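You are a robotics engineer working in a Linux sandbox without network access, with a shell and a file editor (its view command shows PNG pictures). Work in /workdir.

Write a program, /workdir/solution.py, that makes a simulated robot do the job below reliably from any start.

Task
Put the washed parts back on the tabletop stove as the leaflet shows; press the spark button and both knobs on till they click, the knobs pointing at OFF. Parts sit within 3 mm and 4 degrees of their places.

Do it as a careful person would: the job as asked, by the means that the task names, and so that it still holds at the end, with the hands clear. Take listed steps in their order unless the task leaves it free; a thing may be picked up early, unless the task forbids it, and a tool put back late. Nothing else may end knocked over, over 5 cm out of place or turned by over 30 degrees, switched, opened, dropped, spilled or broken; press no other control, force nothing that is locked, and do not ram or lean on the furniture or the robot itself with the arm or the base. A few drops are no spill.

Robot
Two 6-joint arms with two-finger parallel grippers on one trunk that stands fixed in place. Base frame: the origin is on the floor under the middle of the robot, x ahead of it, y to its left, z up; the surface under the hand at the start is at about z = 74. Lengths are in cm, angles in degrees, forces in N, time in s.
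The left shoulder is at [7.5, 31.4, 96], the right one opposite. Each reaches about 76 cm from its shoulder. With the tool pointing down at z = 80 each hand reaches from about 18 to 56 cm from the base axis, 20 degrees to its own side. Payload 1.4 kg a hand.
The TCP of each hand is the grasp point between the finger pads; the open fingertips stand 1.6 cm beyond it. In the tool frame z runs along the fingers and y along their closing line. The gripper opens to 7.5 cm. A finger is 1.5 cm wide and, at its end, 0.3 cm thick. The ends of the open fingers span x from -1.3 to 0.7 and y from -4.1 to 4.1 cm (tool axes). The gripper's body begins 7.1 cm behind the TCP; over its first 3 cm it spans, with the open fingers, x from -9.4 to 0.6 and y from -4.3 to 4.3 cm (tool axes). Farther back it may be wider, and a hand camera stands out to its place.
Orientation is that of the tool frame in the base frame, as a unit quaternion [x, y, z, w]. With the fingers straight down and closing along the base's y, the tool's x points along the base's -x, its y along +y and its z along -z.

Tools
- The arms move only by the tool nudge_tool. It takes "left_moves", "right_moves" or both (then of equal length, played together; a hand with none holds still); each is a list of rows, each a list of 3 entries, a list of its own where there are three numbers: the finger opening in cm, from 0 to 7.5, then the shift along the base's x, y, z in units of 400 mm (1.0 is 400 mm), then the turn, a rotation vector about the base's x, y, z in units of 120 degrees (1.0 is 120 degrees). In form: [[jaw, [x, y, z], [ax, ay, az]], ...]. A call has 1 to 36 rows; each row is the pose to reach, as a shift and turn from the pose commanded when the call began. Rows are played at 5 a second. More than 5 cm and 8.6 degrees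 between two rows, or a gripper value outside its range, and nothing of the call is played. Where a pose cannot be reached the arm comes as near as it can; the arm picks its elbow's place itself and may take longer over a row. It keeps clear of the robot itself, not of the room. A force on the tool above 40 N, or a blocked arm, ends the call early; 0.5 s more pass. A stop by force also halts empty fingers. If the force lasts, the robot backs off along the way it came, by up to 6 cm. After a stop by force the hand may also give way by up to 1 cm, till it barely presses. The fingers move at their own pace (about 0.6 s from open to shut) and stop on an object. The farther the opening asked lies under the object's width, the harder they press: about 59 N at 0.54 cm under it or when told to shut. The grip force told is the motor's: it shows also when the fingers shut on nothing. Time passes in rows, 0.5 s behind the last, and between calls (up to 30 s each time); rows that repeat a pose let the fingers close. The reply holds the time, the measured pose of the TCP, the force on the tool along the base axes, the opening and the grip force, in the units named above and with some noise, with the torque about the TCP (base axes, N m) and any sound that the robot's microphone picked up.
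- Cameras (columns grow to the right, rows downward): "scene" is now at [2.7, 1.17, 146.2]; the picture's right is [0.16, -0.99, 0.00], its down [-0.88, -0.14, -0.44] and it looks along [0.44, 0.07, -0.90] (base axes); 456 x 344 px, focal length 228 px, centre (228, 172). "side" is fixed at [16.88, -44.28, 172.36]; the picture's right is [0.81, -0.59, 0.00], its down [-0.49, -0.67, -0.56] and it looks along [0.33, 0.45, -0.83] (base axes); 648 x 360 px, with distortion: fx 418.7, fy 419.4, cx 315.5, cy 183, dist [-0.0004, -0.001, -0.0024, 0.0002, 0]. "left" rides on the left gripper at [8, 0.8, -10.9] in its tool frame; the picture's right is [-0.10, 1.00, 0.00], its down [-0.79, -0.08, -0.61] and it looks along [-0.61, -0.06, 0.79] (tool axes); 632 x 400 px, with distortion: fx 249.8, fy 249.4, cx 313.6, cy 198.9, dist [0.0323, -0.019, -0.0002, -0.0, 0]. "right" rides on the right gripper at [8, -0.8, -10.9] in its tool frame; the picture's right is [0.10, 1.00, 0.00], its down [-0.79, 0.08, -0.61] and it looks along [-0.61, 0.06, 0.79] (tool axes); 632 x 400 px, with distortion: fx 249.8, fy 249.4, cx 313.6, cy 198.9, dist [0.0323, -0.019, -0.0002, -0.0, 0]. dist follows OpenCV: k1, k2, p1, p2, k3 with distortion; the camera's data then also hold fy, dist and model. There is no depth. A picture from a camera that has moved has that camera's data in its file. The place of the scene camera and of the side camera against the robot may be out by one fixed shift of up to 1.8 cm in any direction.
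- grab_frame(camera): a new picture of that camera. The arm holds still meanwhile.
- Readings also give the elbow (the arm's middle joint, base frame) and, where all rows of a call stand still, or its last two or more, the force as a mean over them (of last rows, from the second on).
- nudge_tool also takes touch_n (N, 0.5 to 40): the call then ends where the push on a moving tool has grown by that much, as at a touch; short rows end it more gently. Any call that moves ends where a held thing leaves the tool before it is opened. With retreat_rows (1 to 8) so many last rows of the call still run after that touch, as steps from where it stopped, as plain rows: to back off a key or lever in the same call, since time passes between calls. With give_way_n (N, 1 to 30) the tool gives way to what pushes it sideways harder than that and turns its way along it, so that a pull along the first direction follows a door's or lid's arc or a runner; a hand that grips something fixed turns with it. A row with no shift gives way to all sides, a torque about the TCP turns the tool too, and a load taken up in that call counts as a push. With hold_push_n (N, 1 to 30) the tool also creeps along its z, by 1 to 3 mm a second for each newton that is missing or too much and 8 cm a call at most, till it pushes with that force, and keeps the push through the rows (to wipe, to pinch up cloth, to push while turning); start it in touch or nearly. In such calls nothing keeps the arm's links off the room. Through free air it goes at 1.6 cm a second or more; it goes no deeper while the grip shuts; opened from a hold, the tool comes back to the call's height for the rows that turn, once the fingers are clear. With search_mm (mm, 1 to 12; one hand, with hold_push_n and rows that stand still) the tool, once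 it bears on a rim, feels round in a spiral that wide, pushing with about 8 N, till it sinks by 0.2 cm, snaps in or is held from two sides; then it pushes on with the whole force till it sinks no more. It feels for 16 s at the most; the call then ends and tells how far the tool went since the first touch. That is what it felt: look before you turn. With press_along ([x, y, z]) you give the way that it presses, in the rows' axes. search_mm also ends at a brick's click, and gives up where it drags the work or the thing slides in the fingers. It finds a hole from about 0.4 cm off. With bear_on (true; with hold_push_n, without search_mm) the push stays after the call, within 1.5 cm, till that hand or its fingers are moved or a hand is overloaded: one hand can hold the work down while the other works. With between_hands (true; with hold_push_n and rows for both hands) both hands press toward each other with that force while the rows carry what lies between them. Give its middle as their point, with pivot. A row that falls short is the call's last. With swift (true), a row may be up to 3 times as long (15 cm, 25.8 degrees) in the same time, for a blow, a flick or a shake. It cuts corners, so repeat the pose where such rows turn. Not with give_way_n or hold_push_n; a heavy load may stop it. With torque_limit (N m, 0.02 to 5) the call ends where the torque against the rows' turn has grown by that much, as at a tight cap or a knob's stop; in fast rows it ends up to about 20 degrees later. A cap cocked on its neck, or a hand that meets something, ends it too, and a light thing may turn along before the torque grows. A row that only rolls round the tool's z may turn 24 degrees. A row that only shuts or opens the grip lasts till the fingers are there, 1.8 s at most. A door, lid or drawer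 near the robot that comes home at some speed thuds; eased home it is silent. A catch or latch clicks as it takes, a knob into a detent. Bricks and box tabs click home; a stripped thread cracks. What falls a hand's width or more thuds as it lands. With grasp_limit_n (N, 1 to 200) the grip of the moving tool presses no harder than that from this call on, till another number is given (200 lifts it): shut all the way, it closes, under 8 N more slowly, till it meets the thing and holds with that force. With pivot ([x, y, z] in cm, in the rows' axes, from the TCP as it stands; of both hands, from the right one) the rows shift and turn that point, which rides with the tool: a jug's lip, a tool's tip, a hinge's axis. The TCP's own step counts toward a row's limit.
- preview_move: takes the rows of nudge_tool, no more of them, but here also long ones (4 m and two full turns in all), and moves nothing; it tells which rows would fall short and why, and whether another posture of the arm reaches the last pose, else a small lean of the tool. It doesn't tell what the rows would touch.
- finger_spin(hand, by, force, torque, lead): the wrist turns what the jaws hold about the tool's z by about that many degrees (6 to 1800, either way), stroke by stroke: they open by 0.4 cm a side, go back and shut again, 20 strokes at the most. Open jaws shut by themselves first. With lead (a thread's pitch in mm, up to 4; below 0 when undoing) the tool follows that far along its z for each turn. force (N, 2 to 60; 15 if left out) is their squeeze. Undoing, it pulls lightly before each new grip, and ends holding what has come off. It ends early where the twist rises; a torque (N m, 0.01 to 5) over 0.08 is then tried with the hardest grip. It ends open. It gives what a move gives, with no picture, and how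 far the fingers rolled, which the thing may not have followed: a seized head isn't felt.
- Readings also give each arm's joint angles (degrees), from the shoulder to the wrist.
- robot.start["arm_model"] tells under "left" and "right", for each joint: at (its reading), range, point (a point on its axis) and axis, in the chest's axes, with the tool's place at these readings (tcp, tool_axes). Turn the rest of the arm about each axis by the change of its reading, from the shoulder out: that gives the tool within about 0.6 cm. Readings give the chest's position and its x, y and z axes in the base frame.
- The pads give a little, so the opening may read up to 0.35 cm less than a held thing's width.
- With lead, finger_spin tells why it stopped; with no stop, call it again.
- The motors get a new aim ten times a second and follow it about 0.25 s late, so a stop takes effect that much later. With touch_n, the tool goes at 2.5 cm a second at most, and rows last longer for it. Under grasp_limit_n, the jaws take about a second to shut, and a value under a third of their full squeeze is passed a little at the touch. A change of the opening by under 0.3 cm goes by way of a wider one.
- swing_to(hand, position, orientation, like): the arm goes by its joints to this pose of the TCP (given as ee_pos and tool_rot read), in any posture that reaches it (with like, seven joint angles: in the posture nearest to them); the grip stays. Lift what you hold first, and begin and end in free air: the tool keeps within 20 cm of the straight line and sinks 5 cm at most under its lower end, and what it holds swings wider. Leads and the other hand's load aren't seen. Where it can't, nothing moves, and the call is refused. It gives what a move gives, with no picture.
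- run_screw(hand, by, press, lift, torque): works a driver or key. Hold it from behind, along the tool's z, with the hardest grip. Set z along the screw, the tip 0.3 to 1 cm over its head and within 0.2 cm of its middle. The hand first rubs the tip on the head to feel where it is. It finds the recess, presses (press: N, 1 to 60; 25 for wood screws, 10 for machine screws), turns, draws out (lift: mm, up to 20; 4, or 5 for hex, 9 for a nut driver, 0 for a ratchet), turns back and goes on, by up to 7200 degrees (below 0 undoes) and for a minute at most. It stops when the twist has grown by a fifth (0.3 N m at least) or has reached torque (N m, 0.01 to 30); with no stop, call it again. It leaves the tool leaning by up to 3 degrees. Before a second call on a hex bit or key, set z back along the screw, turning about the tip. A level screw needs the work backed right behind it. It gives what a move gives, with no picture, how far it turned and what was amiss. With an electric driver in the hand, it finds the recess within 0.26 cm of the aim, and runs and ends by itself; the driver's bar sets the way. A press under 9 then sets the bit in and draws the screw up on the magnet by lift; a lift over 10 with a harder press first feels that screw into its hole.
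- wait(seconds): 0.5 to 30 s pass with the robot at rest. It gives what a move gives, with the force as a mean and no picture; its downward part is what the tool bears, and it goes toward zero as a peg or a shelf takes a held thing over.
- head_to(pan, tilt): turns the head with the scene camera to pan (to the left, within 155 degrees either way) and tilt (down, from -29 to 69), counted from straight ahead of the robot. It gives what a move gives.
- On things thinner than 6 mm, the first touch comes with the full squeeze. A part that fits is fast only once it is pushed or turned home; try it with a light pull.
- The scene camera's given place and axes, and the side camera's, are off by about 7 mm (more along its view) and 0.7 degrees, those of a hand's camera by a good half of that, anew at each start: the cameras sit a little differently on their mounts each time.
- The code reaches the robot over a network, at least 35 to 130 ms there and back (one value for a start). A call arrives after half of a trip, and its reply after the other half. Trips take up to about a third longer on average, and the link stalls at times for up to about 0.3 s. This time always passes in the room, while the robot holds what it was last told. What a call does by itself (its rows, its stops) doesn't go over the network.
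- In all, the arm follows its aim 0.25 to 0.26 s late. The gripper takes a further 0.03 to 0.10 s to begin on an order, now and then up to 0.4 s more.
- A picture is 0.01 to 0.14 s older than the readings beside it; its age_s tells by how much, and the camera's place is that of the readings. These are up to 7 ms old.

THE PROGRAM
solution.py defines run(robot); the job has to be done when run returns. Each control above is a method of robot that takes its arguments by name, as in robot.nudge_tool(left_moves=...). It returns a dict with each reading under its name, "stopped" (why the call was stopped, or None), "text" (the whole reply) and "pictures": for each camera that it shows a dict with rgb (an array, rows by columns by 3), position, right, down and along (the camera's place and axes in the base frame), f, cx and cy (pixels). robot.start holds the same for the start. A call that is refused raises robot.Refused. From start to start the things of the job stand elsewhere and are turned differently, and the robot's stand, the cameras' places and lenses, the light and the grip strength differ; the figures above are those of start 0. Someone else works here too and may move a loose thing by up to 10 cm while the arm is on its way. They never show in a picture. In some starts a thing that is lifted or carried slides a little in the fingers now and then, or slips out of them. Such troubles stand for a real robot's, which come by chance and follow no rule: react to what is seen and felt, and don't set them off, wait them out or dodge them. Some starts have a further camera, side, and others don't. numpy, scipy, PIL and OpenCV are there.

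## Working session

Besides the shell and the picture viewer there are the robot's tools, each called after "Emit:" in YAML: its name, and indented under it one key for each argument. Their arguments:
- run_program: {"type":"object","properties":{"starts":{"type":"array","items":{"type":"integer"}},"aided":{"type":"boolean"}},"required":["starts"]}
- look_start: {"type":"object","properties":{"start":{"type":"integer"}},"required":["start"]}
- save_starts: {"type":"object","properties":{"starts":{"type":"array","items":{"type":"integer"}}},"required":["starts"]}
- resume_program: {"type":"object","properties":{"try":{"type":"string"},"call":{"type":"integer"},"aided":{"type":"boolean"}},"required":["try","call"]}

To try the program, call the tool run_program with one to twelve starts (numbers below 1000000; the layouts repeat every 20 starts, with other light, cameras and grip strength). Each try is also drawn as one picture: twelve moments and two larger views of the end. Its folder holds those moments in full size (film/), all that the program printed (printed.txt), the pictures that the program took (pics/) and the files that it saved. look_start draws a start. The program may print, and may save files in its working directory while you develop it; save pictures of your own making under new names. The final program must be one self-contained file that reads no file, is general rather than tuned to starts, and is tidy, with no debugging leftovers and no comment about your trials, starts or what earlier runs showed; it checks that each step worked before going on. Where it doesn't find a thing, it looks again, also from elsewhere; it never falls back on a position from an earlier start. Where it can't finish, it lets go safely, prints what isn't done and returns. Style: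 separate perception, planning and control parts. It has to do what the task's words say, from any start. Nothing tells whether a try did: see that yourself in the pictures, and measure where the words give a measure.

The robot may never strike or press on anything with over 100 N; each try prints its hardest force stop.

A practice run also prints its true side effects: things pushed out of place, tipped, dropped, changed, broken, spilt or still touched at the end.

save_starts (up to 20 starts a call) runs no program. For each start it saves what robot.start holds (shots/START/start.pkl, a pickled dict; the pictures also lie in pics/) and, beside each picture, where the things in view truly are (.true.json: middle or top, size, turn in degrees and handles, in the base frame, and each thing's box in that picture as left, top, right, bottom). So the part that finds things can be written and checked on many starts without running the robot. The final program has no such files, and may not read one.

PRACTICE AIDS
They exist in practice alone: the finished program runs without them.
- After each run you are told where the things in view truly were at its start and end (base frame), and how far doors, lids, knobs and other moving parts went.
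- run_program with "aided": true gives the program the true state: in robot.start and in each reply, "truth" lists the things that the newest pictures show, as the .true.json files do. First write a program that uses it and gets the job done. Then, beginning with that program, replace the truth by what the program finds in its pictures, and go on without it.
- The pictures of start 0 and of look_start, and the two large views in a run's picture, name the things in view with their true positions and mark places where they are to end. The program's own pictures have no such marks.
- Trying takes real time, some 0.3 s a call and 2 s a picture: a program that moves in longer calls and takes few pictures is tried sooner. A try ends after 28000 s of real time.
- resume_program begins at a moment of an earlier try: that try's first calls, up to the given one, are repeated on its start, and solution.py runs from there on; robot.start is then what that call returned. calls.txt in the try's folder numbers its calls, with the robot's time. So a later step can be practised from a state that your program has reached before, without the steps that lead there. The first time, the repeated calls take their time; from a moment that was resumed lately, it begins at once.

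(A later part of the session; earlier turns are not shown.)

```bash
cd /workdir && ls && wc -l src/*.py dev/*.py && cat src/a_geometry.py src/b_shapes.py src/c_models.py
```

```text
dev
pics
runs
shots
solution.py
src
start0
v
   111 src/a_geometry.py
   181 src/b_shapes.py
   218 src/c_models.py
   117 src/d_arm.py
   248 src/e_vision.py
   102 src/f_scene.py
   215 src/g_planning.py
    75 src/h_control.py
    14 dev/aid.py
    66 dev/ba.py
    38 dev/ba0.py
    67 dev/base.py
    15 dev/c1.py
    13 dev/c2.py
    11 dev/c3.py
     8 dev/crop.py
    38 dev/e1.py
    32 dev/e2.py
    55 dev/e3.py
    31 dev/f0.py
    20 dev/f1.py
    39 dev/g1.py
    26 dev/g2.py
    17 dev/k1.py
    46 dev/k2.py
     6 dev/ld.py
    17 dev/m1.py
    20 dev/mont.py
    23 dev/p1.py
    28 dev/p2.py
    27 dev/plan0.py
    60 dev/pm.py
    40 dev/rec.py
    59 dev/s1.py
    13 dev/s2.py
    23 dev/s3.py
     7 dev/s4.py
    25 dev/t1.py
    15 dev/t2.py
    10 dev/t3.py
    17 dev/t4.py
    64 dev/x1.py
  2257 total
"""Reassemble the tabletop stove in the order of its leaflet.

Lengths are in cm, angles in degrees unless a name says otherwise. A pose is a 4 x 4 matrix.
"""
from dataclasses import dataclass
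from functools import cached_property, lru_cache

import cv2
import numpy as np
from scipy.spatial import ConvexHull
from scipy.spatial.transform import Rotation

# ======================================================================================
# Geometry
# ======================================================================================

UP = np.array([0.0, 0.0, 1.0])


def pose(rotation=np.eye(3), position=(0.0, 0.0, 0.0)):
    """One pose, or an array of poses."""
    T = np.zeros(np.broadcast_shapes(np.shape(rotation)[:-2], np.shape(position)[:-1]) + (4, 4))
    T[..., :3, :3], T[..., :3, 3], T[..., 3, 3] = rotation, position, 1.0
    return T


def turn(axis, degrees):
    """Rotation matrix about x (0), y (1) or z (2)."""
    c, s = np.cos(np.radians(degrees)), np.sin(np.radians(degrees))
    i, j = (axis + 1) % 3, (axis + 2) % 3
    R = np.eye(3)
    R[i, i], R[i, j], R[j, i], R[j, j] = c, -s, s, c
    return R


def upright(x, y, z, yaw=0.0):
    return pose(turn(2, yaw), (x, y, z))


def shifted(T, offset):
    return pose(T[..., :3, :3], T[..., :3, 3] + offset)


def raised(T, height):
    return shifted(T, np.multiply.outer(height, UP))


def inverse(T):
    return pose(T[:3, :3].T, -T[:3, :3].T @ T[:3, 3])


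def carry(T, points):
    return np.asarray(points, float) @ T[:3, :3].T + T[:3, 3]


def from_rotvec(radians):
    return Rotation.from_rotvec(np.reshape(radians, (-1, 3))).as_matrix().reshape(np.shape(radians) + (3,))


def to_rotvec(R):
    return Rotation.from_matrix(R).as_rotvec()


def displaced(T, step):
    """T turned about its own origin (radians, outer axes) and then shifted."""
    return pose(from_rotvec(step[..., :3]) @ T[..., :3, :3], T[..., :3, 3] + step[..., 3:])


def displacement(T, origin):
    """The step that takes `origin` to T; the inverse of displaced()."""
    return np.r_[to_rotvec(T[:3, :3] @ origin[:3, :3].T), T[:3, 3] - origin[:3, 3]]


def unit(v):
    return v / np.maximum(np.linalg.norm(v, axis=-1, keepdims=True), 1e-9)


def dot(a, b):
    return (a * b).sum(-1)


def wrap(degrees, period=360.0):
    return (degrees + period / 2) % period - period / 2


def yaw_of(T):
    return np.degrees(np.arctan2(T[1, 0] - T[0, 1], T[0, 0] + T[1, 1]))


def lean_of(T):
    return np.degrees(np.arccos(np.clip(T[2, 2], -1, 1)))


def gap_between(a, b):
    """Horizontal distance between the origins of two poses."""
    return float(np.hypot(*(a[:2, 3] - b[:2, 3])))


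def steps(start, end, longest):
    return np.linspace(start, end, int(np.ceil(abs(end - start) / longest)) + 1)


def grid(*axes):
    return np.stack(np.meshgrid(*axes, indexing='ij'), -1).reshape(-1, len(axes))


def spread(turn_deg, shift_cm):
    """Standard deviations of a pose: about x, y, z, then along x, y, z."""
    return np.r_[np.radians(np.broadcast_to(turn_deg, 3)), np.broadcast_to(shift_cm, 3)]


# ======================================================================================
# Shapes: solids with the edges that a camera sees on them
# ======================================================================================

class Drum:
    """An upright cylinder, with a bore or without."""

    def __init__(self, radius, z0, z1, bore=0.0, at=(0.0, 0.0)):
        self.radius, self.z0, self.z1, self.bore, self.at = radius, z0, z1, bore, np.array(at)

    def blocks(self, points, eye):
        """For each point, whether the solid stands between it and the eye."""
        ray = eye - points
        rise = np.where(np.abs(ray[:, 2]) < 1e-9, 1e-9, ray[:, 2])
        ta, tb = (self.z0 - points[:, 2]) / rise, (self.z1 - points[:, 2]) / rise
        t0, t1 = np.maximum(np.minimum(ta, tb), 0), np.minimum(np.maximum(ta, tb), 1)
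        start, flat = points[:, :2] - self.at, ray[:, :2]
        nearest = np.clip(-(start * flat).sum(1) / np.maximum((flat * flat).sum(1), 1e-9), t0, t1)
        r0, r1, least = (np.hypot(*(start + t[:, None] * flat).T) for t in (t0, t1, nearest))
        return (t0 < t1) & (least < self.radius) & (np.maximum(r0, r1) > self.bore)

    def surface(self, spacing):
        rings = []
        for r in steps(self.bore, self.radius, spacing):
            a = steps(0, 2 * np.pi, spacing / max(r, spacing))
            for z in steps(self.z0, self.z1, spacing) if r == self.radius else (self.z0, self.z1):
                rings.append(np.c_[r * np.cos(a), r * np.sin(a), 0 * a] + [*self.at, z])
        return np.vstack(rings)


class Block:
    """The convex hull of some corners."""

    def __init__(self, corners, grow=0.0):
        hull = ConvexHull(corners)
        self.triangles = hull.points[hull.simplices]
        self.planes = np.unique(hull.equations.round(6), axis=0) - [0, 0, 0, grow]

    def blocks(self, points, eye):
        a = points @ self.planes[:, :3].T + self.planes[:, 3]
        b = self.planes[:, :3] @ eye + self.planes[:, 3]
        t = a / np.where(np.abs(a - b) < 1e-9, 1e-9, a - b)
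        enter = np.where(a > 0, np.where(b > 0, 2.0, t), 0.0).max(1)
        leave = np.where((a <= 0) & (b > 0), t, 1.0).min(1)
        return enter < leave

    def surface(self, spacing):
        patches = []
        for a, b, c in self.triangles:
            longest = np.linalg.norm([a - b, b - c, c - a], axis=1).max()
            shares = grid(*[steps(0, 1, spacing / longest)] * 2)
            patches.append(a + shares[shares.sum(1) < 1.0001] @ [b - a, c - a])
        points = np.vstack(patches)
        sparse = np.unique((points / spacing).round(), axis=0, return_index=True)[1]
        return np.vstack([points[sparse], np.unique(self.triangles.reshape(-1, 3), axis=0)])


class Shape:
    """Sample points on the edges of a body, and the solids that hide things behind it.

    An edge lies between two faces and may be rounded. `tone` says how the body compares with
    its background along its outline: darker (-1), lighter (1) or either (0).
    """

    SKIN = 0.03

    def __init__(self, tone=0, spacing=0.25):
        self.tone, self.spacing = tone, spacing
        self.solids, self.marks = [], []
        self.edges = np.zeros((0, 18))

    def _add(self, centre, tangent, face0, face1, rounding, length, side=0, weight=1.0, tone=None,
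             crease=1.0):
        n = len(centre)
        vectors = [np.broadcast_to(v, (n, 3)) for v in (centre, tangent, face0, face1)]
        numbers = [rounding, side, weight, self.tone if tone is None else tone, length / n, crease]
        self.edges = np.vstack([self.edges, np.hstack(vectors + [np.tile(numbers, (n, 1))])])
        return self

    def rim(self, radius, z, facing0, facing1, at, **look):
        """A circular edge; its faces look outward (0), up (90), inward (180) or down (-90)."""
        n = int(np.clip(2 * np.pi * radius / self.spacing, 16, 96))
        a = np.linspace(0, 2 * np.pi, n, endpoint=False) + 0.01
        out = np.c_[np.cos(a), np.sin(a), np.zeros(n)]
        f0, f1 = (np.cos(f) * out + np.sin(f) * UP for f in np.radians([facing0, facing1]))
        return self._add(radius * out + [*at, z], np.cross(UP, out), f0, f1, 0.0, 2 * np.pi * radius, **look)

    def line(self, start, end, face0, face1, rounding=0.0, spacing=None, **look):
        start, end, f0, f1 = (np.array(v, float) for v in (start, end, face0, face1))
        length = np.linalg.norm(end - start)
        n = int(max(2, length / (spacing or self.spacing)))
        centre = start + np.outer((np.arange(n) + 0.5) / n, end - start)
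        f0, f1 = unit(f0), unit(f1)
        return self._add(centre - rounding * (f0 + f1) / (1 + f0 @ f1), unit(end - start), f0, f1,
                         rounding, length, **look)

    def flanks(self, radius, z0, z1, at, **look):
        """The two outlines of a cylinder's wall."""
        n = int(max(2, (z1 - z0) / self.spacing))
        axis = np.array([[*at, z] for z in z0 + (z1 - z0) * (np.arange(n) + 0.5) / n])
        for side in (-1, 1):
            self._add(axis, UP, UP, UP, radius, z1 - z0, side, **look)
        return self

    def lathe(self, profile, at=(0.0, 0.0), **look):
        """A turned body. Its section runs anticlockwise through (radius, z, weight as a crease)."""
        r, z, crease = np.array(profile, float).T
        r_next, z_next = np.roll(r, -1), np.roll(z, -1)
        facing = np.degrees(np.arctan2(r - r_next, z_next - z))
        for i in np.flatnonzero(r):
            self.rim(r[i], z[i], facing[i - 1], facing[i], at, crease=crease[i], **look)
            if abs(facing[i]) < 12 and z_next[i] - z[i] > 0.4:
                self.flanks((r[i] + r_next[i]) / 2, z[i], z_next[i], at, **look)
        levels = np.unique(z)
        for z0, z1 in zip(levels, levels[1:]):
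            outer, inner = (np.flatnonzero((a <= z0) & (b >= z1))[0] for a, b in ((z, z_next), (z_next, z)))
            radius = np.interp([z0, z1], [z[outer], z_next[outer]], [r[outer], r_next[outer]]).min()
            bore = np.interp([z0, z1], [z_next[inner], z[inner]], [r_next[inner], r[inner]]).max()
            if radius - bore > 2 * self.SKIN:
                self.solids.append(Drum(radius - self.SKIN, z0 + self.SKIN, z1 - self.SKIN,
                                        bore and bore + self.SKIN, at))
        return self

    def prism(self, outline, thickness, frame, rounding=0.0, **look):
        """A convex outline (x, z; anticlockwise) drawn out along y, then placed by `frame`."""
        outline = np.array(outline, float)
        along = np.roll(outline, -1, 0) - outline
        faces = np.c_[along[:, 1], np.zeros(len(outline)), -along[:, 0]] @ frame[:3, :3].T
        sides = [carry(frame, np.insert(outline, 1, s * thickness / 2, 1)) for s in (-1, 1)]
        for i in range(len(outline)):
            self.line(sides[0][i], sides[1][i], faces[i - 1], faces[i], rounding, **look)
            for s, corners in zip((-1, 1), sides):
                self.line(corners[i - 1], corners[i], faces[i - 1], s * frame[:3, 1], rounding,
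                          **look)
        self.solids.append(Block(np.vstack(sides), -self.SKIN - 0.35 * rounding))
        return self

    def blocks(self, points, eye):
        hidden = np.zeros(len(points), bool)
        for solid in self.solids:
            hidden |= solid.blocks(points, eye)
        return hidden

    @cached_property
    def cloud(self):
        """Points all over the solids."""
        return np.vstack([solid.surface(0.4) for solid in self.solids])

    def facing(self, eye):
        """The edges that face an eye at this place in the shape's frame."""
        e = self.edges
        centre, tangent, face0, face1 = e[:, 0:3], e[:, 3:6], e[:, 6:9], e[:, 9:12]
        rounding, side, weight, tone, length, crease = e[:, 12:].T
        sight = unit(eye - centre)
        seen0, seen1 = (face0 * sight).sum(1) > 0, (face1 * sight).sum(1) > 0
        outline = (seen0 != seen1) | (side != 0)
        middle, grazing = unit(face0 + face1), unit(np.cross(tangent, sight))
        grazing *= np.where(side != 0, side, np.sign((grazing * middle).sum(1)))[:, None]
        points = centre + rounding[:, None] * np.where(outline[:, None], grazing, middle)
        weight = weight * np.where(outline, 1.0, crease)
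        keep = np.flatnonzero((outline | (seen0 & seen1)) & (weight > 0))
        keep = keep[~self.blocks(points[keep], eye)]
        return Edges(points[keep], tangent[keep], grazing[keep], weight[keep],
                     (tone * outline)[keep], length[keep], keep)


@dataclass
class Edges:
    """Edge points of one shape as seen from one place, in the shape's frame."""
    points: np.ndarray
    tangent: np.ndarray
    outward: np.ndarray
    weight: np.ndarray
    tone: np.ndarray
    length: np.ndarray
    index: np.ndarray

    def only(self, keep):
        return Edges(*(values[keep] for values in vars(self).values()))


# ======================================================================================
# Models of the gripper, the stove and its parts
# ======================================================================================

TABLE, BOARD_TOP, STOVE_TOP = 74.0, 74.6, 80.6
STOVE_HALF, BOARD_HALF = np.array([13.0, 19.0]), np.array([17.5, 13.5])
BURNER_X, STEM_X, SIDE_Y = 3.97, -8.84, 9.51    # on the stove's top: x to its back, y to its left
FULL_OPENING = 7.5


def box(xs, ys, zs):
    return [(x, y, z) for x in xs for y in ys for z in zs]


def pointing(yaw, tilt=0.0):
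    """Tool rotation: fingers down, camera behind them as seen along yaw, leaning on by tilt."""
    return turn(2, yaw) @ turn(1, 180.0 - tilt)


def gripper_shape(hand, opening):
    """The fingers' outline and the solids of the whole gripper, in the tool's frame."""
    shape = Shape(tone=-1, spacing=0.3)
    plate_side = 1 if hand == 'left' else -1
    for side in (1, -1):
        def at(*corners):
            return np.array(corners) * [1, side, 1] + [0, side * opening / 2, 0]

        tip, knee, root, pad, heel, back, top = at(
            (0.615, 0.293, 1.6), (0.652, 0.753, -1.143), (0.65, 2.13, -4.4), (0.615, 0.0, 1.6),
            (-0.478, 0.0, 1.63), (-1.763, 0.0, 0.218), (-4.975, 0.215, -3.372))
        inner, front = [0, -side, 0], [1, 0, 0]
        shape.line(tip, knee, front, [-1, side, 0]).line(knee, root, front, [-1, side, 0])
        shape.line(pad, tip, front, UP, spacing=0.1).line(pad, heel, inner, UP, spacing=0.2)
        shape.line(heel, back, inner, [-1, 0, 1]).line(back, top, inner, [-1, 0, 1])
        waist = [(0.64, 0.0, -1.13), (0.64, 0.75, -1.13), (-2.93, 0.08, -1.13), (-2.93, 0.75, -1.13)]
        end = [(0.61, 0.0, 1.6), (0.61, 0.28, 1.6), (-0.47, 0.0, 1.62), (-0.47, 0.28, 1.62),
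               (-1.73, 0.0, 0.19), (-1.73, 0.5, 0.19)]
        base = [(0.66, 2.55, -5.3), (0.66, 2.6, -7.2), (0.66, 0.1, -7.2), (-8.4, 0.45, -7.2),
                (-8.4, 2.6, -7.2), (-6.7, 2.55, -5.3)]
        shape.solids += [Block(at(*end, *waist), 0.08), Block(at(*waist, *base), 0.12)]
        if side == plate_side:
            shape.solids.append(Block(at(*box((-9.4, 0.7), (-3.4, 2.8), (-8.4, -6.2)))))
    shape.solids.append(Block(box((-9.4, 0.7), (-4.5, 4.5), (-18.0, -7.0))))
    return shape


def finger_outline(hand, opening):
    shape = gripper_shape(hand, opening)
    shape.solids = []
    return shape


@lru_cache(None)
def gripper_cloud(hand, opening):
    """Points on the gripper and its camera, with the room that each of them should keep."""
    lens = pose(turn(1, -37.5), (8.0, 0.8 if hand == 'left' else -0.8, -10.9))
    camera = Block(carry(lens, box((-1.1, 1.1), (-1.6, 1.6), (-2.2, 0.0))))
    stalk = Block(box((0.0, 8.0), (-0.4, 0.4), (-12.4, -11.6)))
    points = np.vstack([solid.surface(1.0) for solid in [*gripper_shape(hand, opening).solids, camera, stalk]])
    points = points[points[:, 2] > -14]
    return points, 0.12 + 0.035 * (1.6 - points[:, 2])


def stove_shape():
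    shape = Shape(tone=-1)
    (half_x, half_y), seat = STOVE_HALF, 0.81
    for side, jet in ((1, 1.005), (-1, 0.703)):
        x, y = side * half_x, side * half_y
        shape.line([x, 1 - half_y, 0], [x, half_y - 1, 0], UP, [side, 0, 0], 0.89, 1.0, tone=1, crease=0)
        shape.line([1 - half_x, y, 0], [half_x - 1, y, 0], UP, [0, side, 0], 0.89, 1.0, tone=1, crease=0)
        y = side * SIDE_Y
        shape.lathe([(0, 0, 0), (3, 0, 1), (3, 0.46, 0), (2.79, seat, 0), (0, seat, 0)], (BURNER_X, y))
        shape.lathe([(0, seat, 0), (jet, seat, 1), (jet, 1.7, 0), (jet - 0.17, 2.07, 0), (0, 2.07, 0)],
                    (BURNER_X, y))
        shape.marks += [(-5.13, y + 0.085, 0.72, 1.9), (-6.183, y, 0.6, 0.9),    # OFF and its arrow
                        (-8.82, y + 3.426, 0.9, 1.2), (-11.879, y, 0.7, 1.4)]    # HI and LO
    for y in (-SIDE_Y, 0, SIDE_Y):
        shape.lathe([(0, 0, 0), (0.4, 0, 1), (0.4, 0.915, 0), (0.21, 1.215, 0), (0, 1.215, 0)], (STEM_X, y))
    shape.marks.append((-11.314, 0.061, 0.8, 2.5))    # SPARK
    shape.solids.append(Block(box((-half_x, half_x), (-half_y, half_y), (TABLE - STOVE_TOP, 0)), -0.4))
    return shape


def sheet_shape(half_x, half_y, thickness, tone=0):
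    """A flat rectangle whose face is the plane z = 0."""
    shape = Shape(tone, spacing=1.0)
    for side in (1, -1):
        x, y = side * half_x, side * half_y
        shape.line([x, -half_y, 0], [x, half_y, 0], UP, [side, 0, 0])
        shape.line([-half_x, y, 0], [half_x, y, 0], UP, [0, side, 0])
    shape.solids.append(Block(box((-half_x, half_x), (-half_y, half_y), (-thickness, 0)), -0.05))
    return shape


def pan_shape():
    return Shape(spacing=0.4).lathe([(3.116, 0, 1), (7.14, 0, 1), (7.206, 1.409, 0.5), (6.912, 1.409, 0.5),
                                     (6.7, 0.31, 0), (3.116, 0.31, 0.3)])


def head_shape(radius, shoulder, boss, height, bore):
    return Shape(spacing=0.2).lathe([
        (0, 0, 0), (radius, 0, 1), (radius, shoulder - 0.1, 0.3), (radius - 0.1, shoulder, 0.3),
        (boss, shoulder, 0.5), (boss - 0.08, height, 0.5), (bore, height, 1), (bore, 1.7, 0), (0, 1.7, 0)])


def ring_shape(radius, bore):
    return Shape(spacing=0.2).lathe([(bore, 0, 1), (radius, 0, 1), (radius, 1.3, 0), (bore, 1.3, 0.5)])


def cap_shape(radius):
    return Shape(tone=-1, spacing=0.2).lathe([(0, 0, 0), (1, 0, 0), (1, 0.56, 0), (radius, 0.56, 1),
                                              (radius, 1.18, 0), (0.6 * radius, 1.32, 0), (0, 1.4, 0)])


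def support_shape():
    shape = Shape(tone=-1, spacing=0.4)
    shape.lathe([(5.974, 0, 0), (6.752, 0, 0), (6.752, 0.548, 0), (5.974, 0.548, 0)])
    for yaw in (0, 90, 180, 270):
        frame = upright(0, 0, 0, yaw)
        shape.prism([(6.032, 0.35), (6.68, 0.35), (6.684, 4.22), (5.815, 4.22)], 0.557, frame, crease=0)
        shape.prism([(3.992, 4.023), (6.687, 4.023), (6.687, 5.067), (6.438, 5.345), (3.326, 5.345),
                     (3.326, 4.688)], 0.569, frame, crease=0)
    return shape


def knob_shape():
    """The knob, with its white pointer along x."""
    shape = Shape(tone=-1, spacing=0.2)
    shape.lathe([(0, 0, 0), (1.905, 0, 1), (1.905, 1.08, 0), (1.705, 1.33, 0), (0, 1.33, 0)])
    shape.prism([(-1.688, 1.03), (1.688, 1.03), (1.688, 2.774), (-1.688, 2.774)], 1.179, np.eye(4), 0.354,
                crease=0)
    pointer = [(0.212, -0.158, 2.774), (1.561, -0.158, 2.774), (1.561, 0.158, 2.774), (0.212, 0.158, 2.774)]
    for i in range(4):
        shape.line(pointer[i - 1], pointer[i], UP, UP, spacing=0.15)
    return shape


def button_shape():
    return Shape(spacing=0.15).lathe([(0, 0, 0), (1.097, 0, 1), (1.097, 1.773, 0), (0.899, 1.971, 0),
                                      (0, 1.971, 0)])


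@dataclass(eq=False)
class Kind:
    """A kind of part. Its frame has its origin in the middle of its foot."""
    name: str
    shape: Shape
    radius: float
    height: float
    width: float          # of what the fingers pinch
    tips: tuple           # heights for the fingertips, the best first
    pinches: tuple = ((0, 0, 0, 0),)    # heading, x, y, and the change of x with the tool's lean
    period: float = 0     # the turn that brings it onto itself; 0 if it is round

    @property
    def opening(self):
        return min(self.width + 1.8, FULL_OPENING)

    @cached_property
    def turns(self):
        return np.array([upright(0, 0, 0, yaw) for yaw in np.arange(0, 360, self.period or 10)])

    @cached_property
    def grips(self):
        """Poses of the tool in the part's frame, with the lean and the lack of depth of each."""
        rows = []
        for tilt in range(-10, 66, 5):
            sine = np.sin(np.radians(tilt))
            for heading, x, y, slide in self.pinches:
                R = pointing(heading, tilt)
                contact = R @ [0.5 * sine, 0, 1.6]
                lowest = min(R[2] @ [0.615, 0, 1.6], R[2] @ [-0.478, 0, 1.63])
                rows += [(pose(R, (x + slide * sine - contact[0], y - contact[1], tip - lowest)), tilt,
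                          tip - self.tips[0]) for tip in self.tips]
        return [np.array(column) for column in zip(*rows)]


STOVE = stove_shape()
BOARD = sheet_shape(*BOARD_HALF, BOARD_TOP - TABLE)
LEAFLET = sheet_shape(15.0, 21.5, 0.3, tone=1)

PAN = Kind('drip pan', pan_shape(), 7.21, 1.41, 0.3, (0.5, 0.75), ((0, 0, 7.05, 0), (0, 0, -7.05, 0)))
LARGE_HEAD = Kind('large burner head', head_shape(2.815, 1.534, 1.8, 2.135, 1.006), 2.82, 2.14, 5.6, (0.3, 0.55, 0.8))
SMALL_HEAD = Kind('small burner head', head_shape(2.165, 1.463, 1.14, 2.188, 0.683), 2.17, 2.19, 4.3, (0.3, 0.55, 0.8))
LARGE_RING = Kind('large flame ring', ring_shape(2.88, 1.958), 2.88, 1.3, 5.8, (0.25, 0.5, 0.75))
SMALL_RING = Kind('small flame ring', ring_shape(2.247, 1.317), 2.25, 1.3, 4.5, (0.25, 0.5, 0.75))
LARGE_CAP = Kind('large burner cap', cap_shape(2.911), 2.91, 1.4, 5.8, (0.5, 0.75))
SMALL_CAP = Kind('small burner cap', cap_shape(2.25), 2.25, 1.4, 4.5, (0.5, 0.75))
SUPPORT = Kind('pan support', support_shape(), 6.75, 5.35, 0.57, (3.3,), ((180, 5.2, 0, -1.2), (0, 4.6, 0, 1.2)), 90)
KNOB = Kind('stove knob', knob_shape(), 1.9, 2.77, 1.18, (1.5,), ((0, 0, 0, 0), (180, 0, 0, 0)), 360)
BUTTON = Kind('spark button', button_shape(), 1.1, 1.97, 2.2, (0.7,))


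@dataclass(eq=False)
class Place:
    """Where a part belongs on the stove."""
    name: str
    kind: Kind
    local: np.ndarray
    depth: float          # how far the part goes down over what receives it
    clicks: bool = False


def leaflet_places():
    """The places in the leaflet's order; the large burner is the left one."""
    sides = (('left', SIDE_Y), ('right', -SIDE_Y))
    layers = [((PAN, PAN), 0.0, 0, 0.81), ((LARGE_HEAD, SMALL_HEAD), 0.81, 0, 1.26),
              ((LARGE_RING, SMALL_RING), 2.31, 0, 0.7), ((LARGE_CAP, SMALL_CAP), 3.03, 0, 0.6),
              ((SUPPORT, SUPPORT), 0.3, 45, 1.1)]
    places = [Place(f'{side} {kind.name}', kind, upright(BURNER_X, y, z, yaw), depth)
              for kinds, z, yaw, depth in layers for kind, (side, y) in zip(kinds, sides)]
    places += [Place(f'{side} {KNOB.name}', KNOB, upright(STEM_X, y, 0.15), 1.1, True) for side, y in sides]
    return places + [Place(BUTTON.name, BUTTON, upright(STEM_X, 0, 0.15), 1.1, True)]


PLACES = leaflet_places()
```

```bash
cd /workdir && cat src/d_arm.py src/e_vision.py
```

```text
# ======================================================================================
# Model of an arm: its kinematics, and how far the hand truly is from its readings
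# ======================================================================================

HANDS = ('left', 'right')
SHOULDER = {'left': np.array([6.0, 30.0, 96.0]), 'right': np.array([6.0, -30.0, 96.0])}
UPPER_ARM, FOREARM, FOREARM_BEND = 26.4, np.hypot(6.0, 24.5), np.arctan2(6.0, 24.5)
WRIST = np.array([-4.4, 0.0, -16.63])    # in the tool's frame
JOINT_RANGE = np.array([[-148, 148], [-88, 118], [2, 175], [-88, 88], [2, 178], [-118, 118]])
CAMERA_MOUNT = {
    'left': pose(from_rotvec(np.radians([-28.46, -31.37, 91.76])), (8.0, 0.78, -11.06)),
    'right': pose(from_rotvec(np.radians([-30.57, -27.73, 81.07])), (8.05, -0.8, -10.81)),
}


class Posture:
    """The joints that put the tool at a pose, or at each pose of an array."""

    def __init__(self, hand, T):
        x, z = T[..., :3, 0], T[..., :3, 2]
        wrist = T[..., :3, :3] @ WRIST + T[..., :3, 3]
        away = wrist - SHOULDER[hand]
        out = unit(away * [1, 1, 0])
        across = np.cross(UP, out)
        link = unit(z - dot(z, across)[..., None] * across)
        bend_axis = np.cross(across, link) * -1
        shoulder, knuckle = SHOULDER[hand] + 2.0 * out, wrist - 7.4 * link
        far, high = dot(knuckle - shoulder, out), (knuckle - shoulder)[..., 2]
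        span = np.hypot(far, high)
        fold = np.arccos(np.clip((span ** 2 - UPPER_ARM ** 2 - FOREARM ** 2) / (2 * UPPER_ARM * FOREARM), -1, 1))
        lift = np.arctan2(far, high) - np.arctan2(FOREARM * np.sin(fold), UPPER_ARM + FOREARM * np.cos(fold))
        pitch = np.arctan2(dot(link, out), link[..., 2]) % (2 * np.pi)
        elbow = shoulder + UPPER_ARM * (np.sin(lift)[..., None] * out + np.cos(lift)[..., None] * UP)
        self.out = out
        self.joints = np.degrees(np.stack([
            np.arctan2(out[..., 1], out[..., 0]), lift, fold + FOREARM_BEND,
            pitch - lift - fold - FOREARM_BEND, np.arccos(-dot(z, across)),
            np.arctan2(dot(x, np.cross(bend_axis, z)), -dot(x, bend_axis))], -1))
        self.slack = UPPER_ARM + FOREARM - span
        self.leeway = np.minimum(self.joints - JOINT_RANGE[:, 0], JOINT_RANGE[:, 1] - self.joints).min(-1)
        self.hinges = [(SHOULDER[hand], UP), (shoulder, across), (elbow, across), (knuckle, across),
                       (wrist, bend_axis), (wrist, z)]

    def possible(self, leeway=1.5, slack=0.1):
        return (self.leeway > leeway) & (self.slack > slack)


class ArmError:
    """A Kalman filter on what parts the true pose of a hand from its reading.

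    Its state holds, six numbers each: the joints' zero errors, the place of the arm, the place
    of the tool on the wrist, the joints' play, their sag, and a rest that fades as the hand moves.
    """

    REST = spread(0.12, 0.06)

    def __init__(self, hand):
        self.hand = hand
        self.state = np.r_[np.zeros(6), 0, -0.01, 0, 0, 0, 0, 0, 0.003, 0, 0.04, 0, -0.2,
                           -0.085, -0.025, 0, 0, -0.05, -0.01, 0, 0, 0, 0.06, 0.05, 0.07, np.zeros(6)]
        self.covariance = np.diag(np.r_[
            1.0, 1.0, 1.0, 3.0, 3.0, 3.0, spread((0.3, 0.2, 1.0), (1.0, 1.0, 0.4)), spread(0.15, 0.07),
            [0.03] * 6, 0, 0.005, 0.005, 0.04, 0.04, 0.04, self.REST] ** 2)
        self.play = np.zeros(6)
        self.reading = None

    def follow(self, reading):
        """Take note of the hand's newest reading."""
        if self.reading is not None:
            before, now = (Posture(self.hand, T).joints for T in (self.reading, reading))
            self.play = np.clip(self.play + (now - before) / 0.15, -1, 1)
            step = displacement(reading, self.reading)
            self.unsettle(np.linalg.norm(step[3:]) / 25 + np.linalg.norm(step[:3]))
        self.reading = reading

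    def unsettle(self, amount):
        keep = np.r_[np.ones(30), np.full(6, np.exp(-amount))]
        self.state = self.state * keep
        self.covariance = self.covariance * np.outer(keep, keep)
        self.covariance[30:, 30:] += np.diag((1 - keep[30:] ** 2) * self.REST ** 2)

    def design(self, T):
        """How each number of the state displaces a hand that reads T."""
        tcp, hinges = T[..., :3, 3], Posture(self.hand, T).hinges
        weight_at = 0.6 * hinges[-1][0] + 0.4 * tcp
        joints, moments = np.zeros(T.shape[:-2] + (6, 6)), np.zeros(T.shape[:-2] + (1, 6))
        for i, (point, axis) in enumerate(hinges):
            joints[..., :3, i], joints[..., 3:, i] = np.radians(axis), np.radians(np.cross(axis, tcp - point))
            moments[..., 0, i] = dot(np.cross(UP, weight_at - point), axis)
        rest, tool = np.eye(6) + 0 * joints, 0 * joints
        base = rest.copy()
        base[..., 3:, :3] = np.cross((tcp - [40, 5, 80])[..., None, :], np.eye(3))
        tool[..., :3, :3] = tool[..., 3:, 3:] = T[..., :3, :3]
        return np.concatenate([joints, base, tool, joints * self.play, joints * moments, rest], -1)

    def true_pose(self):
        return displaced(self.reading, self.design(self.reading) @ self.state)

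    def uncertainty(self):
        design = self.design(self.reading)
        return design @ self.covariance @ design.T

    def reading_for(self, T):
        reading = T
        for _ in range(3):
            reading = displaced(T, -self.design(reading) @ self.state)
        return reading

    def learn(self, found, information):
        """Take in a fit of the true pose that had true_pose() and uncertainty() as its prior."""
        design, before = self.design(self.reading), self.uncertainty()
        gain = self.covariance @ design.T @ np.linalg.inv(before)
        after = np.linalg.inv(np.linalg.inv(before) + information)
        self.state = self.state + gain @ (displacement(found, self.reading) - design @ self.state)
        self.covariance = self.covariance - gain @ (before - after) @ gain.T


# ======================================================================================
# Perception: pictures, and fitting shapes to their edges
# ======================================================================================

class View:
    """A picture with its lens, the camera's best known pose and what hides things in it."""

    def __init__(self, picture):
        self.rgb = picture['rgb']
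        self.height, self.width = self.rgb.shape[:2]
        self.focal = np.array([picture['f'], picture.get('fy', picture['f'])])
        self.centre = np.array([picture['cx'], picture['cy']])
        self.distortion = np.array(picture.get('dist', np.zeros(5)), float)
        axes = np.c_[picture['right'], picture['down'], picture['along']]
        self.stated = pose(Rotation.from_matrix(axes).as_matrix(), picture['position'])
        self.camera = self.stated
        self.screens = []    # (shape, pose in the camera's frame): the gripper

    @cached_property
    def light(self):
        """The picture in linear light, in which blur leaves an edge in its place."""
        return (255 * np.linspace(0, 1, 256) ** 2.2).astype(np.float32)[self.rgb]

    def pixels(self, points):
        """Pixels of points given in the camera's frame."""
        xy = points[..., :2] / np.maximum(points[..., 2:], 0.5)
        k1, k2, p1, p2, _ = self.distortion
        x, y = xy[..., 0], xy[..., 1]
        r2 = np.minimum(x * x + y * y, 2.6)
        gain = 1 + r2 * (k1 + k2 * r2)
        bent = np.stack([x * gain + 2 * p1 * x * y + p2 * (r2 + 2 * x * x),
                         y * gain + 2 * p2 * x * y + p1 * (r2 + 2 * y * y)], -1)
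        return bent * self.focal + self.centre

    def project(self, points):
        return self.pixels(carry(inverse(self.camera), points))

    def inside(self, pixels, border=3):
        return ((pixels > border) & (pixels < [self.width - 1 - border, self.height - 1 - border])).all(-1)

    def sample(self, pixels):
        maps = pixels.astype(np.float32).reshape(len(pixels), -1, 2)
        values = cv2.remap(self.light, maps, None, cv2.INTER_CUBIC, borderMode=cv2.BORDER_REPLICATE)
        return np.maximum(values, 0).reshape(pixels.shape[:-1] + (3,))

    def open_to(self, points, others=()):
        """Which points (camera frame) are in the picture and hidden by nothing."""
        free = self.inside(self.pixels(points)) & (points[:, 2] > 1)
        for shape, T in [*self.screens, *others]:
            if free.any():
                back = inverse(T)
                free[free] = ~shape.blocks(carry(back, points[free]), back[:3, 3])
        return free

    def edges_of(self, shape, T, others=()):
        """Visible edges of a shape at pose T in the camera's frame."""
        edges = shape.facing(inverse(T)[:3, 3])
        return edges.only(self.open_to(carry(T, edges.points), others))

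    def trace(self, edges, T):
        """Pixels of edge points, outward normals there, and pixels of edge for each point."""
        points = carry(T, edges.points)
        pixels = self.pixels(points)
        along = (self.pixels(points + 0.01 * edges.tangent @ T[:3, :3].T) - pixels) / 0.01
        out = self.pixels(points + 0.01 * edges.outward @ T[:3, :3].T) - pixels
        normal = unit(along)[:, ::-1] * [1, -1]
        normal *= np.where((normal * out).sum(1) < 0, -1, 1)[:, None]
        return pixels, normal, np.linalg.norm(along, axis=1) * edges.length

    def contrast(self, pixels, normal, tone, offsets):
        """Edge strength at evenly spaced offsets along the normals: absolute and relative."""
        step = offsets[1] - offsets[0]
        half = max(1, round(0.7 / step))
        wide = np.r_[offsets[0] + step * np.arange(-half, 0), offsets,
                     offsets[-1] + step * np.arange(1, half + 1)]
        line = pixels[:, None] + wide[:, None] * normal[:, None]
        aside = 1.2 * (normal[:, ::-1] * [1, -1])[:, None]
        colour = (self.sample(line) + self.sample(line + aside) + self.sample(line - aside)) / 3
        change = (colour[:, 2 * half:] - colour[:, :-2 * half]) / (2 * half * step)
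        grey = change.mean(2)
        strength = np.sqrt(grey ** 2 + 2 * ((change - grey[..., None]) ** 2).sum(2))
        strength *= np.where(grey * tone[:, None] > 0, 0.25, 1.0)
        return strength, strength / (2.2 * (colour[:, half:-half].mean(2) + 3.5))

    def match(self, pixels, normal, tone, reach):
        """Offset of the picture's edge from each point along its normal, and its clarity."""
        step = 0.5 if reach < 5 else 1.0
        offsets = np.arange(-reach - step, reach + 1.5 * step, step)
        strength, relative = self.contrast(pixels, normal, tone, offsets)
        before, here, after = strength[:, :-2], strength[:, 1:-1], strength[:, 2:]
        clarity = np.where((here >= before) & (here > after), clearness(relative[:, 1:-1]), 0)
        merit = clarity * here ** 0.3 * np.exp(-0.7 * (offsets[1:-1] / reach) ** 2)
        at = np.arange(len(pixels)), merit.argmax(1)
        bend = np.minimum(before[at] - 2 * here[at] + after[at], -1e-6)
        fine = np.clip(0.5 * (before[at] - after[at]) / bend, -0.5, 0.5)
        return offsets[1:-1][at[1]] + step * fine, clarity[at]

    @cached_property
    def edge_map(self):
        """For each pixel: its edge as a doubled angle, scaled by clearness, and the grey slope."""
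        smooth = cv2.GaussianBlur(self.rgb.astype(np.float32), (0, 0), 1.2)
        gx, gy = (cv2.Sobel(smooth, -1, *order) / 8 for order in ((1, 0), (0, 1)))
        grey_x, grey_y = gx.mean(2), gy.mean(2)
        gx, gy = (np.dstack([grey, 1.4 * (g - grey[..., None])]) for g, grey in ((gx, grey_x), (gy, grey_y)))
        doubled = np.dstack([dot(gx, gx) - dot(gy, gy), 2 * dot(gx, gy)])
        relative = np.linalg.norm(doubled, axis=2) ** 0.5 / (smooth.mean(2) + 30)
        return np.dstack([unit(doubled) * clearness(1.3 * relative)[..., None], grey_x, grey_y]).astype(np.float32)

    def agreement(self, pixels, normal, tone):
        """From 0 to 1: how well the picture bears out edges at these pixels (trials x points)."""
        found = cv2.remap(self.edge_map, pixels.astype(np.float32), None, cv2.INTER_NEAREST)
        nx, ny = normal.T.astype(np.float32)
        aligned = np.maximum(found[..., 0] * (nx * nx - ny * ny) + found[..., 1] * (2 * nx * ny), 0)
        return np.where((found[..., 2] * nx + found[..., 3] * ny) * tone > 0, 0.2 * aligned, aligned)

    def find_mark(self, T, mark, others=()):
        """The middle of a printed mark (x, y, half sizes) on the plane z = 0 of frame T."""
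        x, y, half_x, half_y = mark
        xs, ys = np.meshgrid(x + np.linspace(-half_x, half_x, 24), y + np.linspace(-half_y, half_y, 56),
                             indexing='ij')
        grid = carry(T, np.stack([xs, ys, np.zeros_like(xs)], -1))
        if not self.open_to(grid[[0, 12, -1]][:, [0, 14, 28, 42, -1]].reshape(-1, 3), others).all():
            return None
        patch = self.sample(self.pixels(grid))[..., 1]
        paper = np.linspace(patch[:2].mean(0), patch[-2:].mean(0), 24)
        ink = np.clip(1 - patch / (paper + 1), 0, 1)
        if ink.max() < 0.22 or ink[:, [0, -1]].max() > 0.35 * ink.max():
            return None
        ink = np.clip(ink - 0.1 * ink.max(), 0, None)
        return self.pixels((grid * ink[..., None]).sum((0, 1)) / ink.sum())


def clearness(relative):
    """From 0 for grain to 1 for a plain edge."""
    return relative ** 2 / (relative ** 2 + 0.03 ** 2)


@dataclass
class Fit:
    pose: np.ndarray          # of the shape, in the base frame
    covariance: np.ndarray    # of that pose, as for displaced()
    information: np.ndarray   # what the picture alone tells about it
    support: float            # share of the visible edges that the picture bears out
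    seen: float               # pixels of visible edge


def fit_pose(view, bodies, guess, sigma, reaches=(6, 4, 2.5, 2, 2), others=(), start=None):
    """Fit rigidly joined bodies [(shape, pose in the joint frame)] to the picture.

    `guess` is the expected pose of the joint frame, `sigma` its spread (or covariance), and
    `others` are further (shape, pose) in the base frame that may stand in the way.
    """
    prior = np.linalg.inv(sigma) if np.ndim(sigma) == 2 else np.diag(np.asarray(sigma) ** -2.0)
    to_camera = inverse(view.camera)
    screens = [(shape, to_camera @ T) for shape, T in others]
    T = guess if start is None else start
    information, support, seen = np.zeros((6, 6)), 0.0, 0.0
    for reach in reaches:
        rows = measure_edges(view, bodies, to_camera @ T, screens, reach)
        if rows is None:
            return Fit(T, np.linalg.inv(prior), np.zeros((6, 6)), 0.0, 0.0)
        points, normal, target, weight, clarity = rows
        for _ in range(3):
            world = carry(T, points)
            pixels = view.project(world)
            miss = ((target - pixels) * normal).sum(1)
            slope = np.stack([((view.project(world + 0.01 * axis) - pixels) * normal).sum(1) / 0.01
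                              for axis in np.eye(3)], 1)
            J = np.c_[np.cross(world - T[:3, 3], slope), slope]
            inlier = 1 / (1 + (miss / max(0.6, 0.35 * reach)) ** 2) ** 2
            w = weight * clarity * inlier / 0.5 ** 2
            information = J.T @ (J * w[:, None])
            T = displaced(T, np.linalg.solve(information + prior,
                                             J.T @ (w * miss) - prior @ displacement(T, guess)))
        seen = 8 * weight.sum()
        support = (weight * clarity / (1 + (miss / 1.2) ** 4)).sum() / weight.sum()
    return Fit(T, np.linalg.inv(information + prior), information, float(support), float(seen))


def measure_edges(view, bodies, T, screens, reach):
    """Where the picture shows the bodies' edges and marks; T and screens in the camera's frame."""
    placed = [(shape, T @ local) for shape, local in bodies]
    rows = []
    for i, (shape, local) in enumerate(bodies):
        others = placed[:i] + placed[i + 1:] + screens
        edges = view.edges_of(shape, placed[i][1], others)
        if len(edges.points):
            pixels, normal, extent = view.trace(edges, placed[i][1])
            offset, clarity = view.match(pixels, normal, edges.tone, reach)
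            rows.append((carry(local, edges.points), normal, pixels + offset[:, None] * normal,
                         edges.weight * np.minimum(extent / 8, 1), clarity))
        for mark in shape.marks if reach < 5 else ():
            found = view.find_mark(placed[i][1], mark, others)
            if found is not None:
                rows.append((carry(local, [[*mark[:2], 0]] * 2), np.eye(2), np.array([found] * 2),
                             np.full(2, 3.0), np.ones(2)))
    return [np.concatenate(column) for column in zip(*rows)] if rows else None




def outline_of(view, bodies, T, others, count):
    """Some visible edge points of bodies at T: in their joint frame, with normals and tones."""
    to_camera = inverse(view.camera)
    placed = [(shape, to_camera @ T @ local) for shape, local in bodies]
    screens = [(shape, to_camera @ where) for shape, where in others]
    rows = []
    for i, (shape, local) in enumerate(bodies):
        edges = view.edges_of(shape, placed[i][1], placed[:i] + placed[i + 1:] + screens)
        _, normal, extent = view.trace(edges, placed[i][1])
        rows.append((carry(local, edges.points), normal, edges.tone, edges.weight * extent))
    points, normal, tone, weight = (np.concatenate(column) for column in zip(*rows))
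    if weight.sum() < 12:
        return None
    chosen = np.searchsorted(np.cumsum(weight), (np.arange(count) + 0.5) / count * weight.sum())
    return points[chosen], normal[chosen], tone[chosen]


def search_pose(view, bodies, guess, sigma, others=(), tries=3):
    """Like fit_pose(), for a guess that may be out by many pixels."""
    covariance = sigma if np.ndim(sigma) == 2 else np.diag(np.asarray(sigma) ** 2)
    outline = outline_of(view, bodies, guess, others, 120)
    if outline is None:
        return fit_pose(view, bodies, guess, covariance, others=others)
    points, normal, tone = outline
    random = np.random.default_rng(0)
    root, to_camera = np.linalg.cholesky(covariance), inverse(view.camera)

    def rate(draws):
        steps = draws @ root.T
        turns = to_camera[:3, :3] @ Rotation.from_rotvec(steps[:, :3]).as_matrix() @ guess[:3, :3]
        seen = points @ turns.transpose(0, 2, 1) + carry(to_camera, guess[:3, 3] + steps[:, 3:])[:, None]
        pixels = view.pixels(seen.astype(np.float32))
        return view.agreement(pixels, normal, tone).mean(1) - 0.004 * dot(draws, draws), pixels

    draws = 1.3 * random.normal(size=(3000, 6))
    for width in (0.4, 0.15):
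        best = draws[np.argsort(-rate(draws)[0])[:30]]
        draws = np.vstack([best, np.repeat(best, 40, 0) + width * random.normal(size=(1200, 6))])
    merit, pixels = rate(draws)
    fits = []
    while len(fits) < tries and merit.max() > 0 and not any(fit.support > 0.85 for fit in fits):
        i = merit.argmax()
        merit[np.linalg.norm(pixels - pixels[i], axis=2).mean(1) < 3] = 0
        fits.append(fit_pose(view, bodies, guess, covariance, (6, 4, 2.5, 2, 2), others,
                             displaced(guess, root @ draws[i])))
    fits.append(fit_pose(view, bodies, guess, covariance, others=others))
    return max(fits, key=lambda fit: fit.support * min(fit.seen / 30, 1))
```

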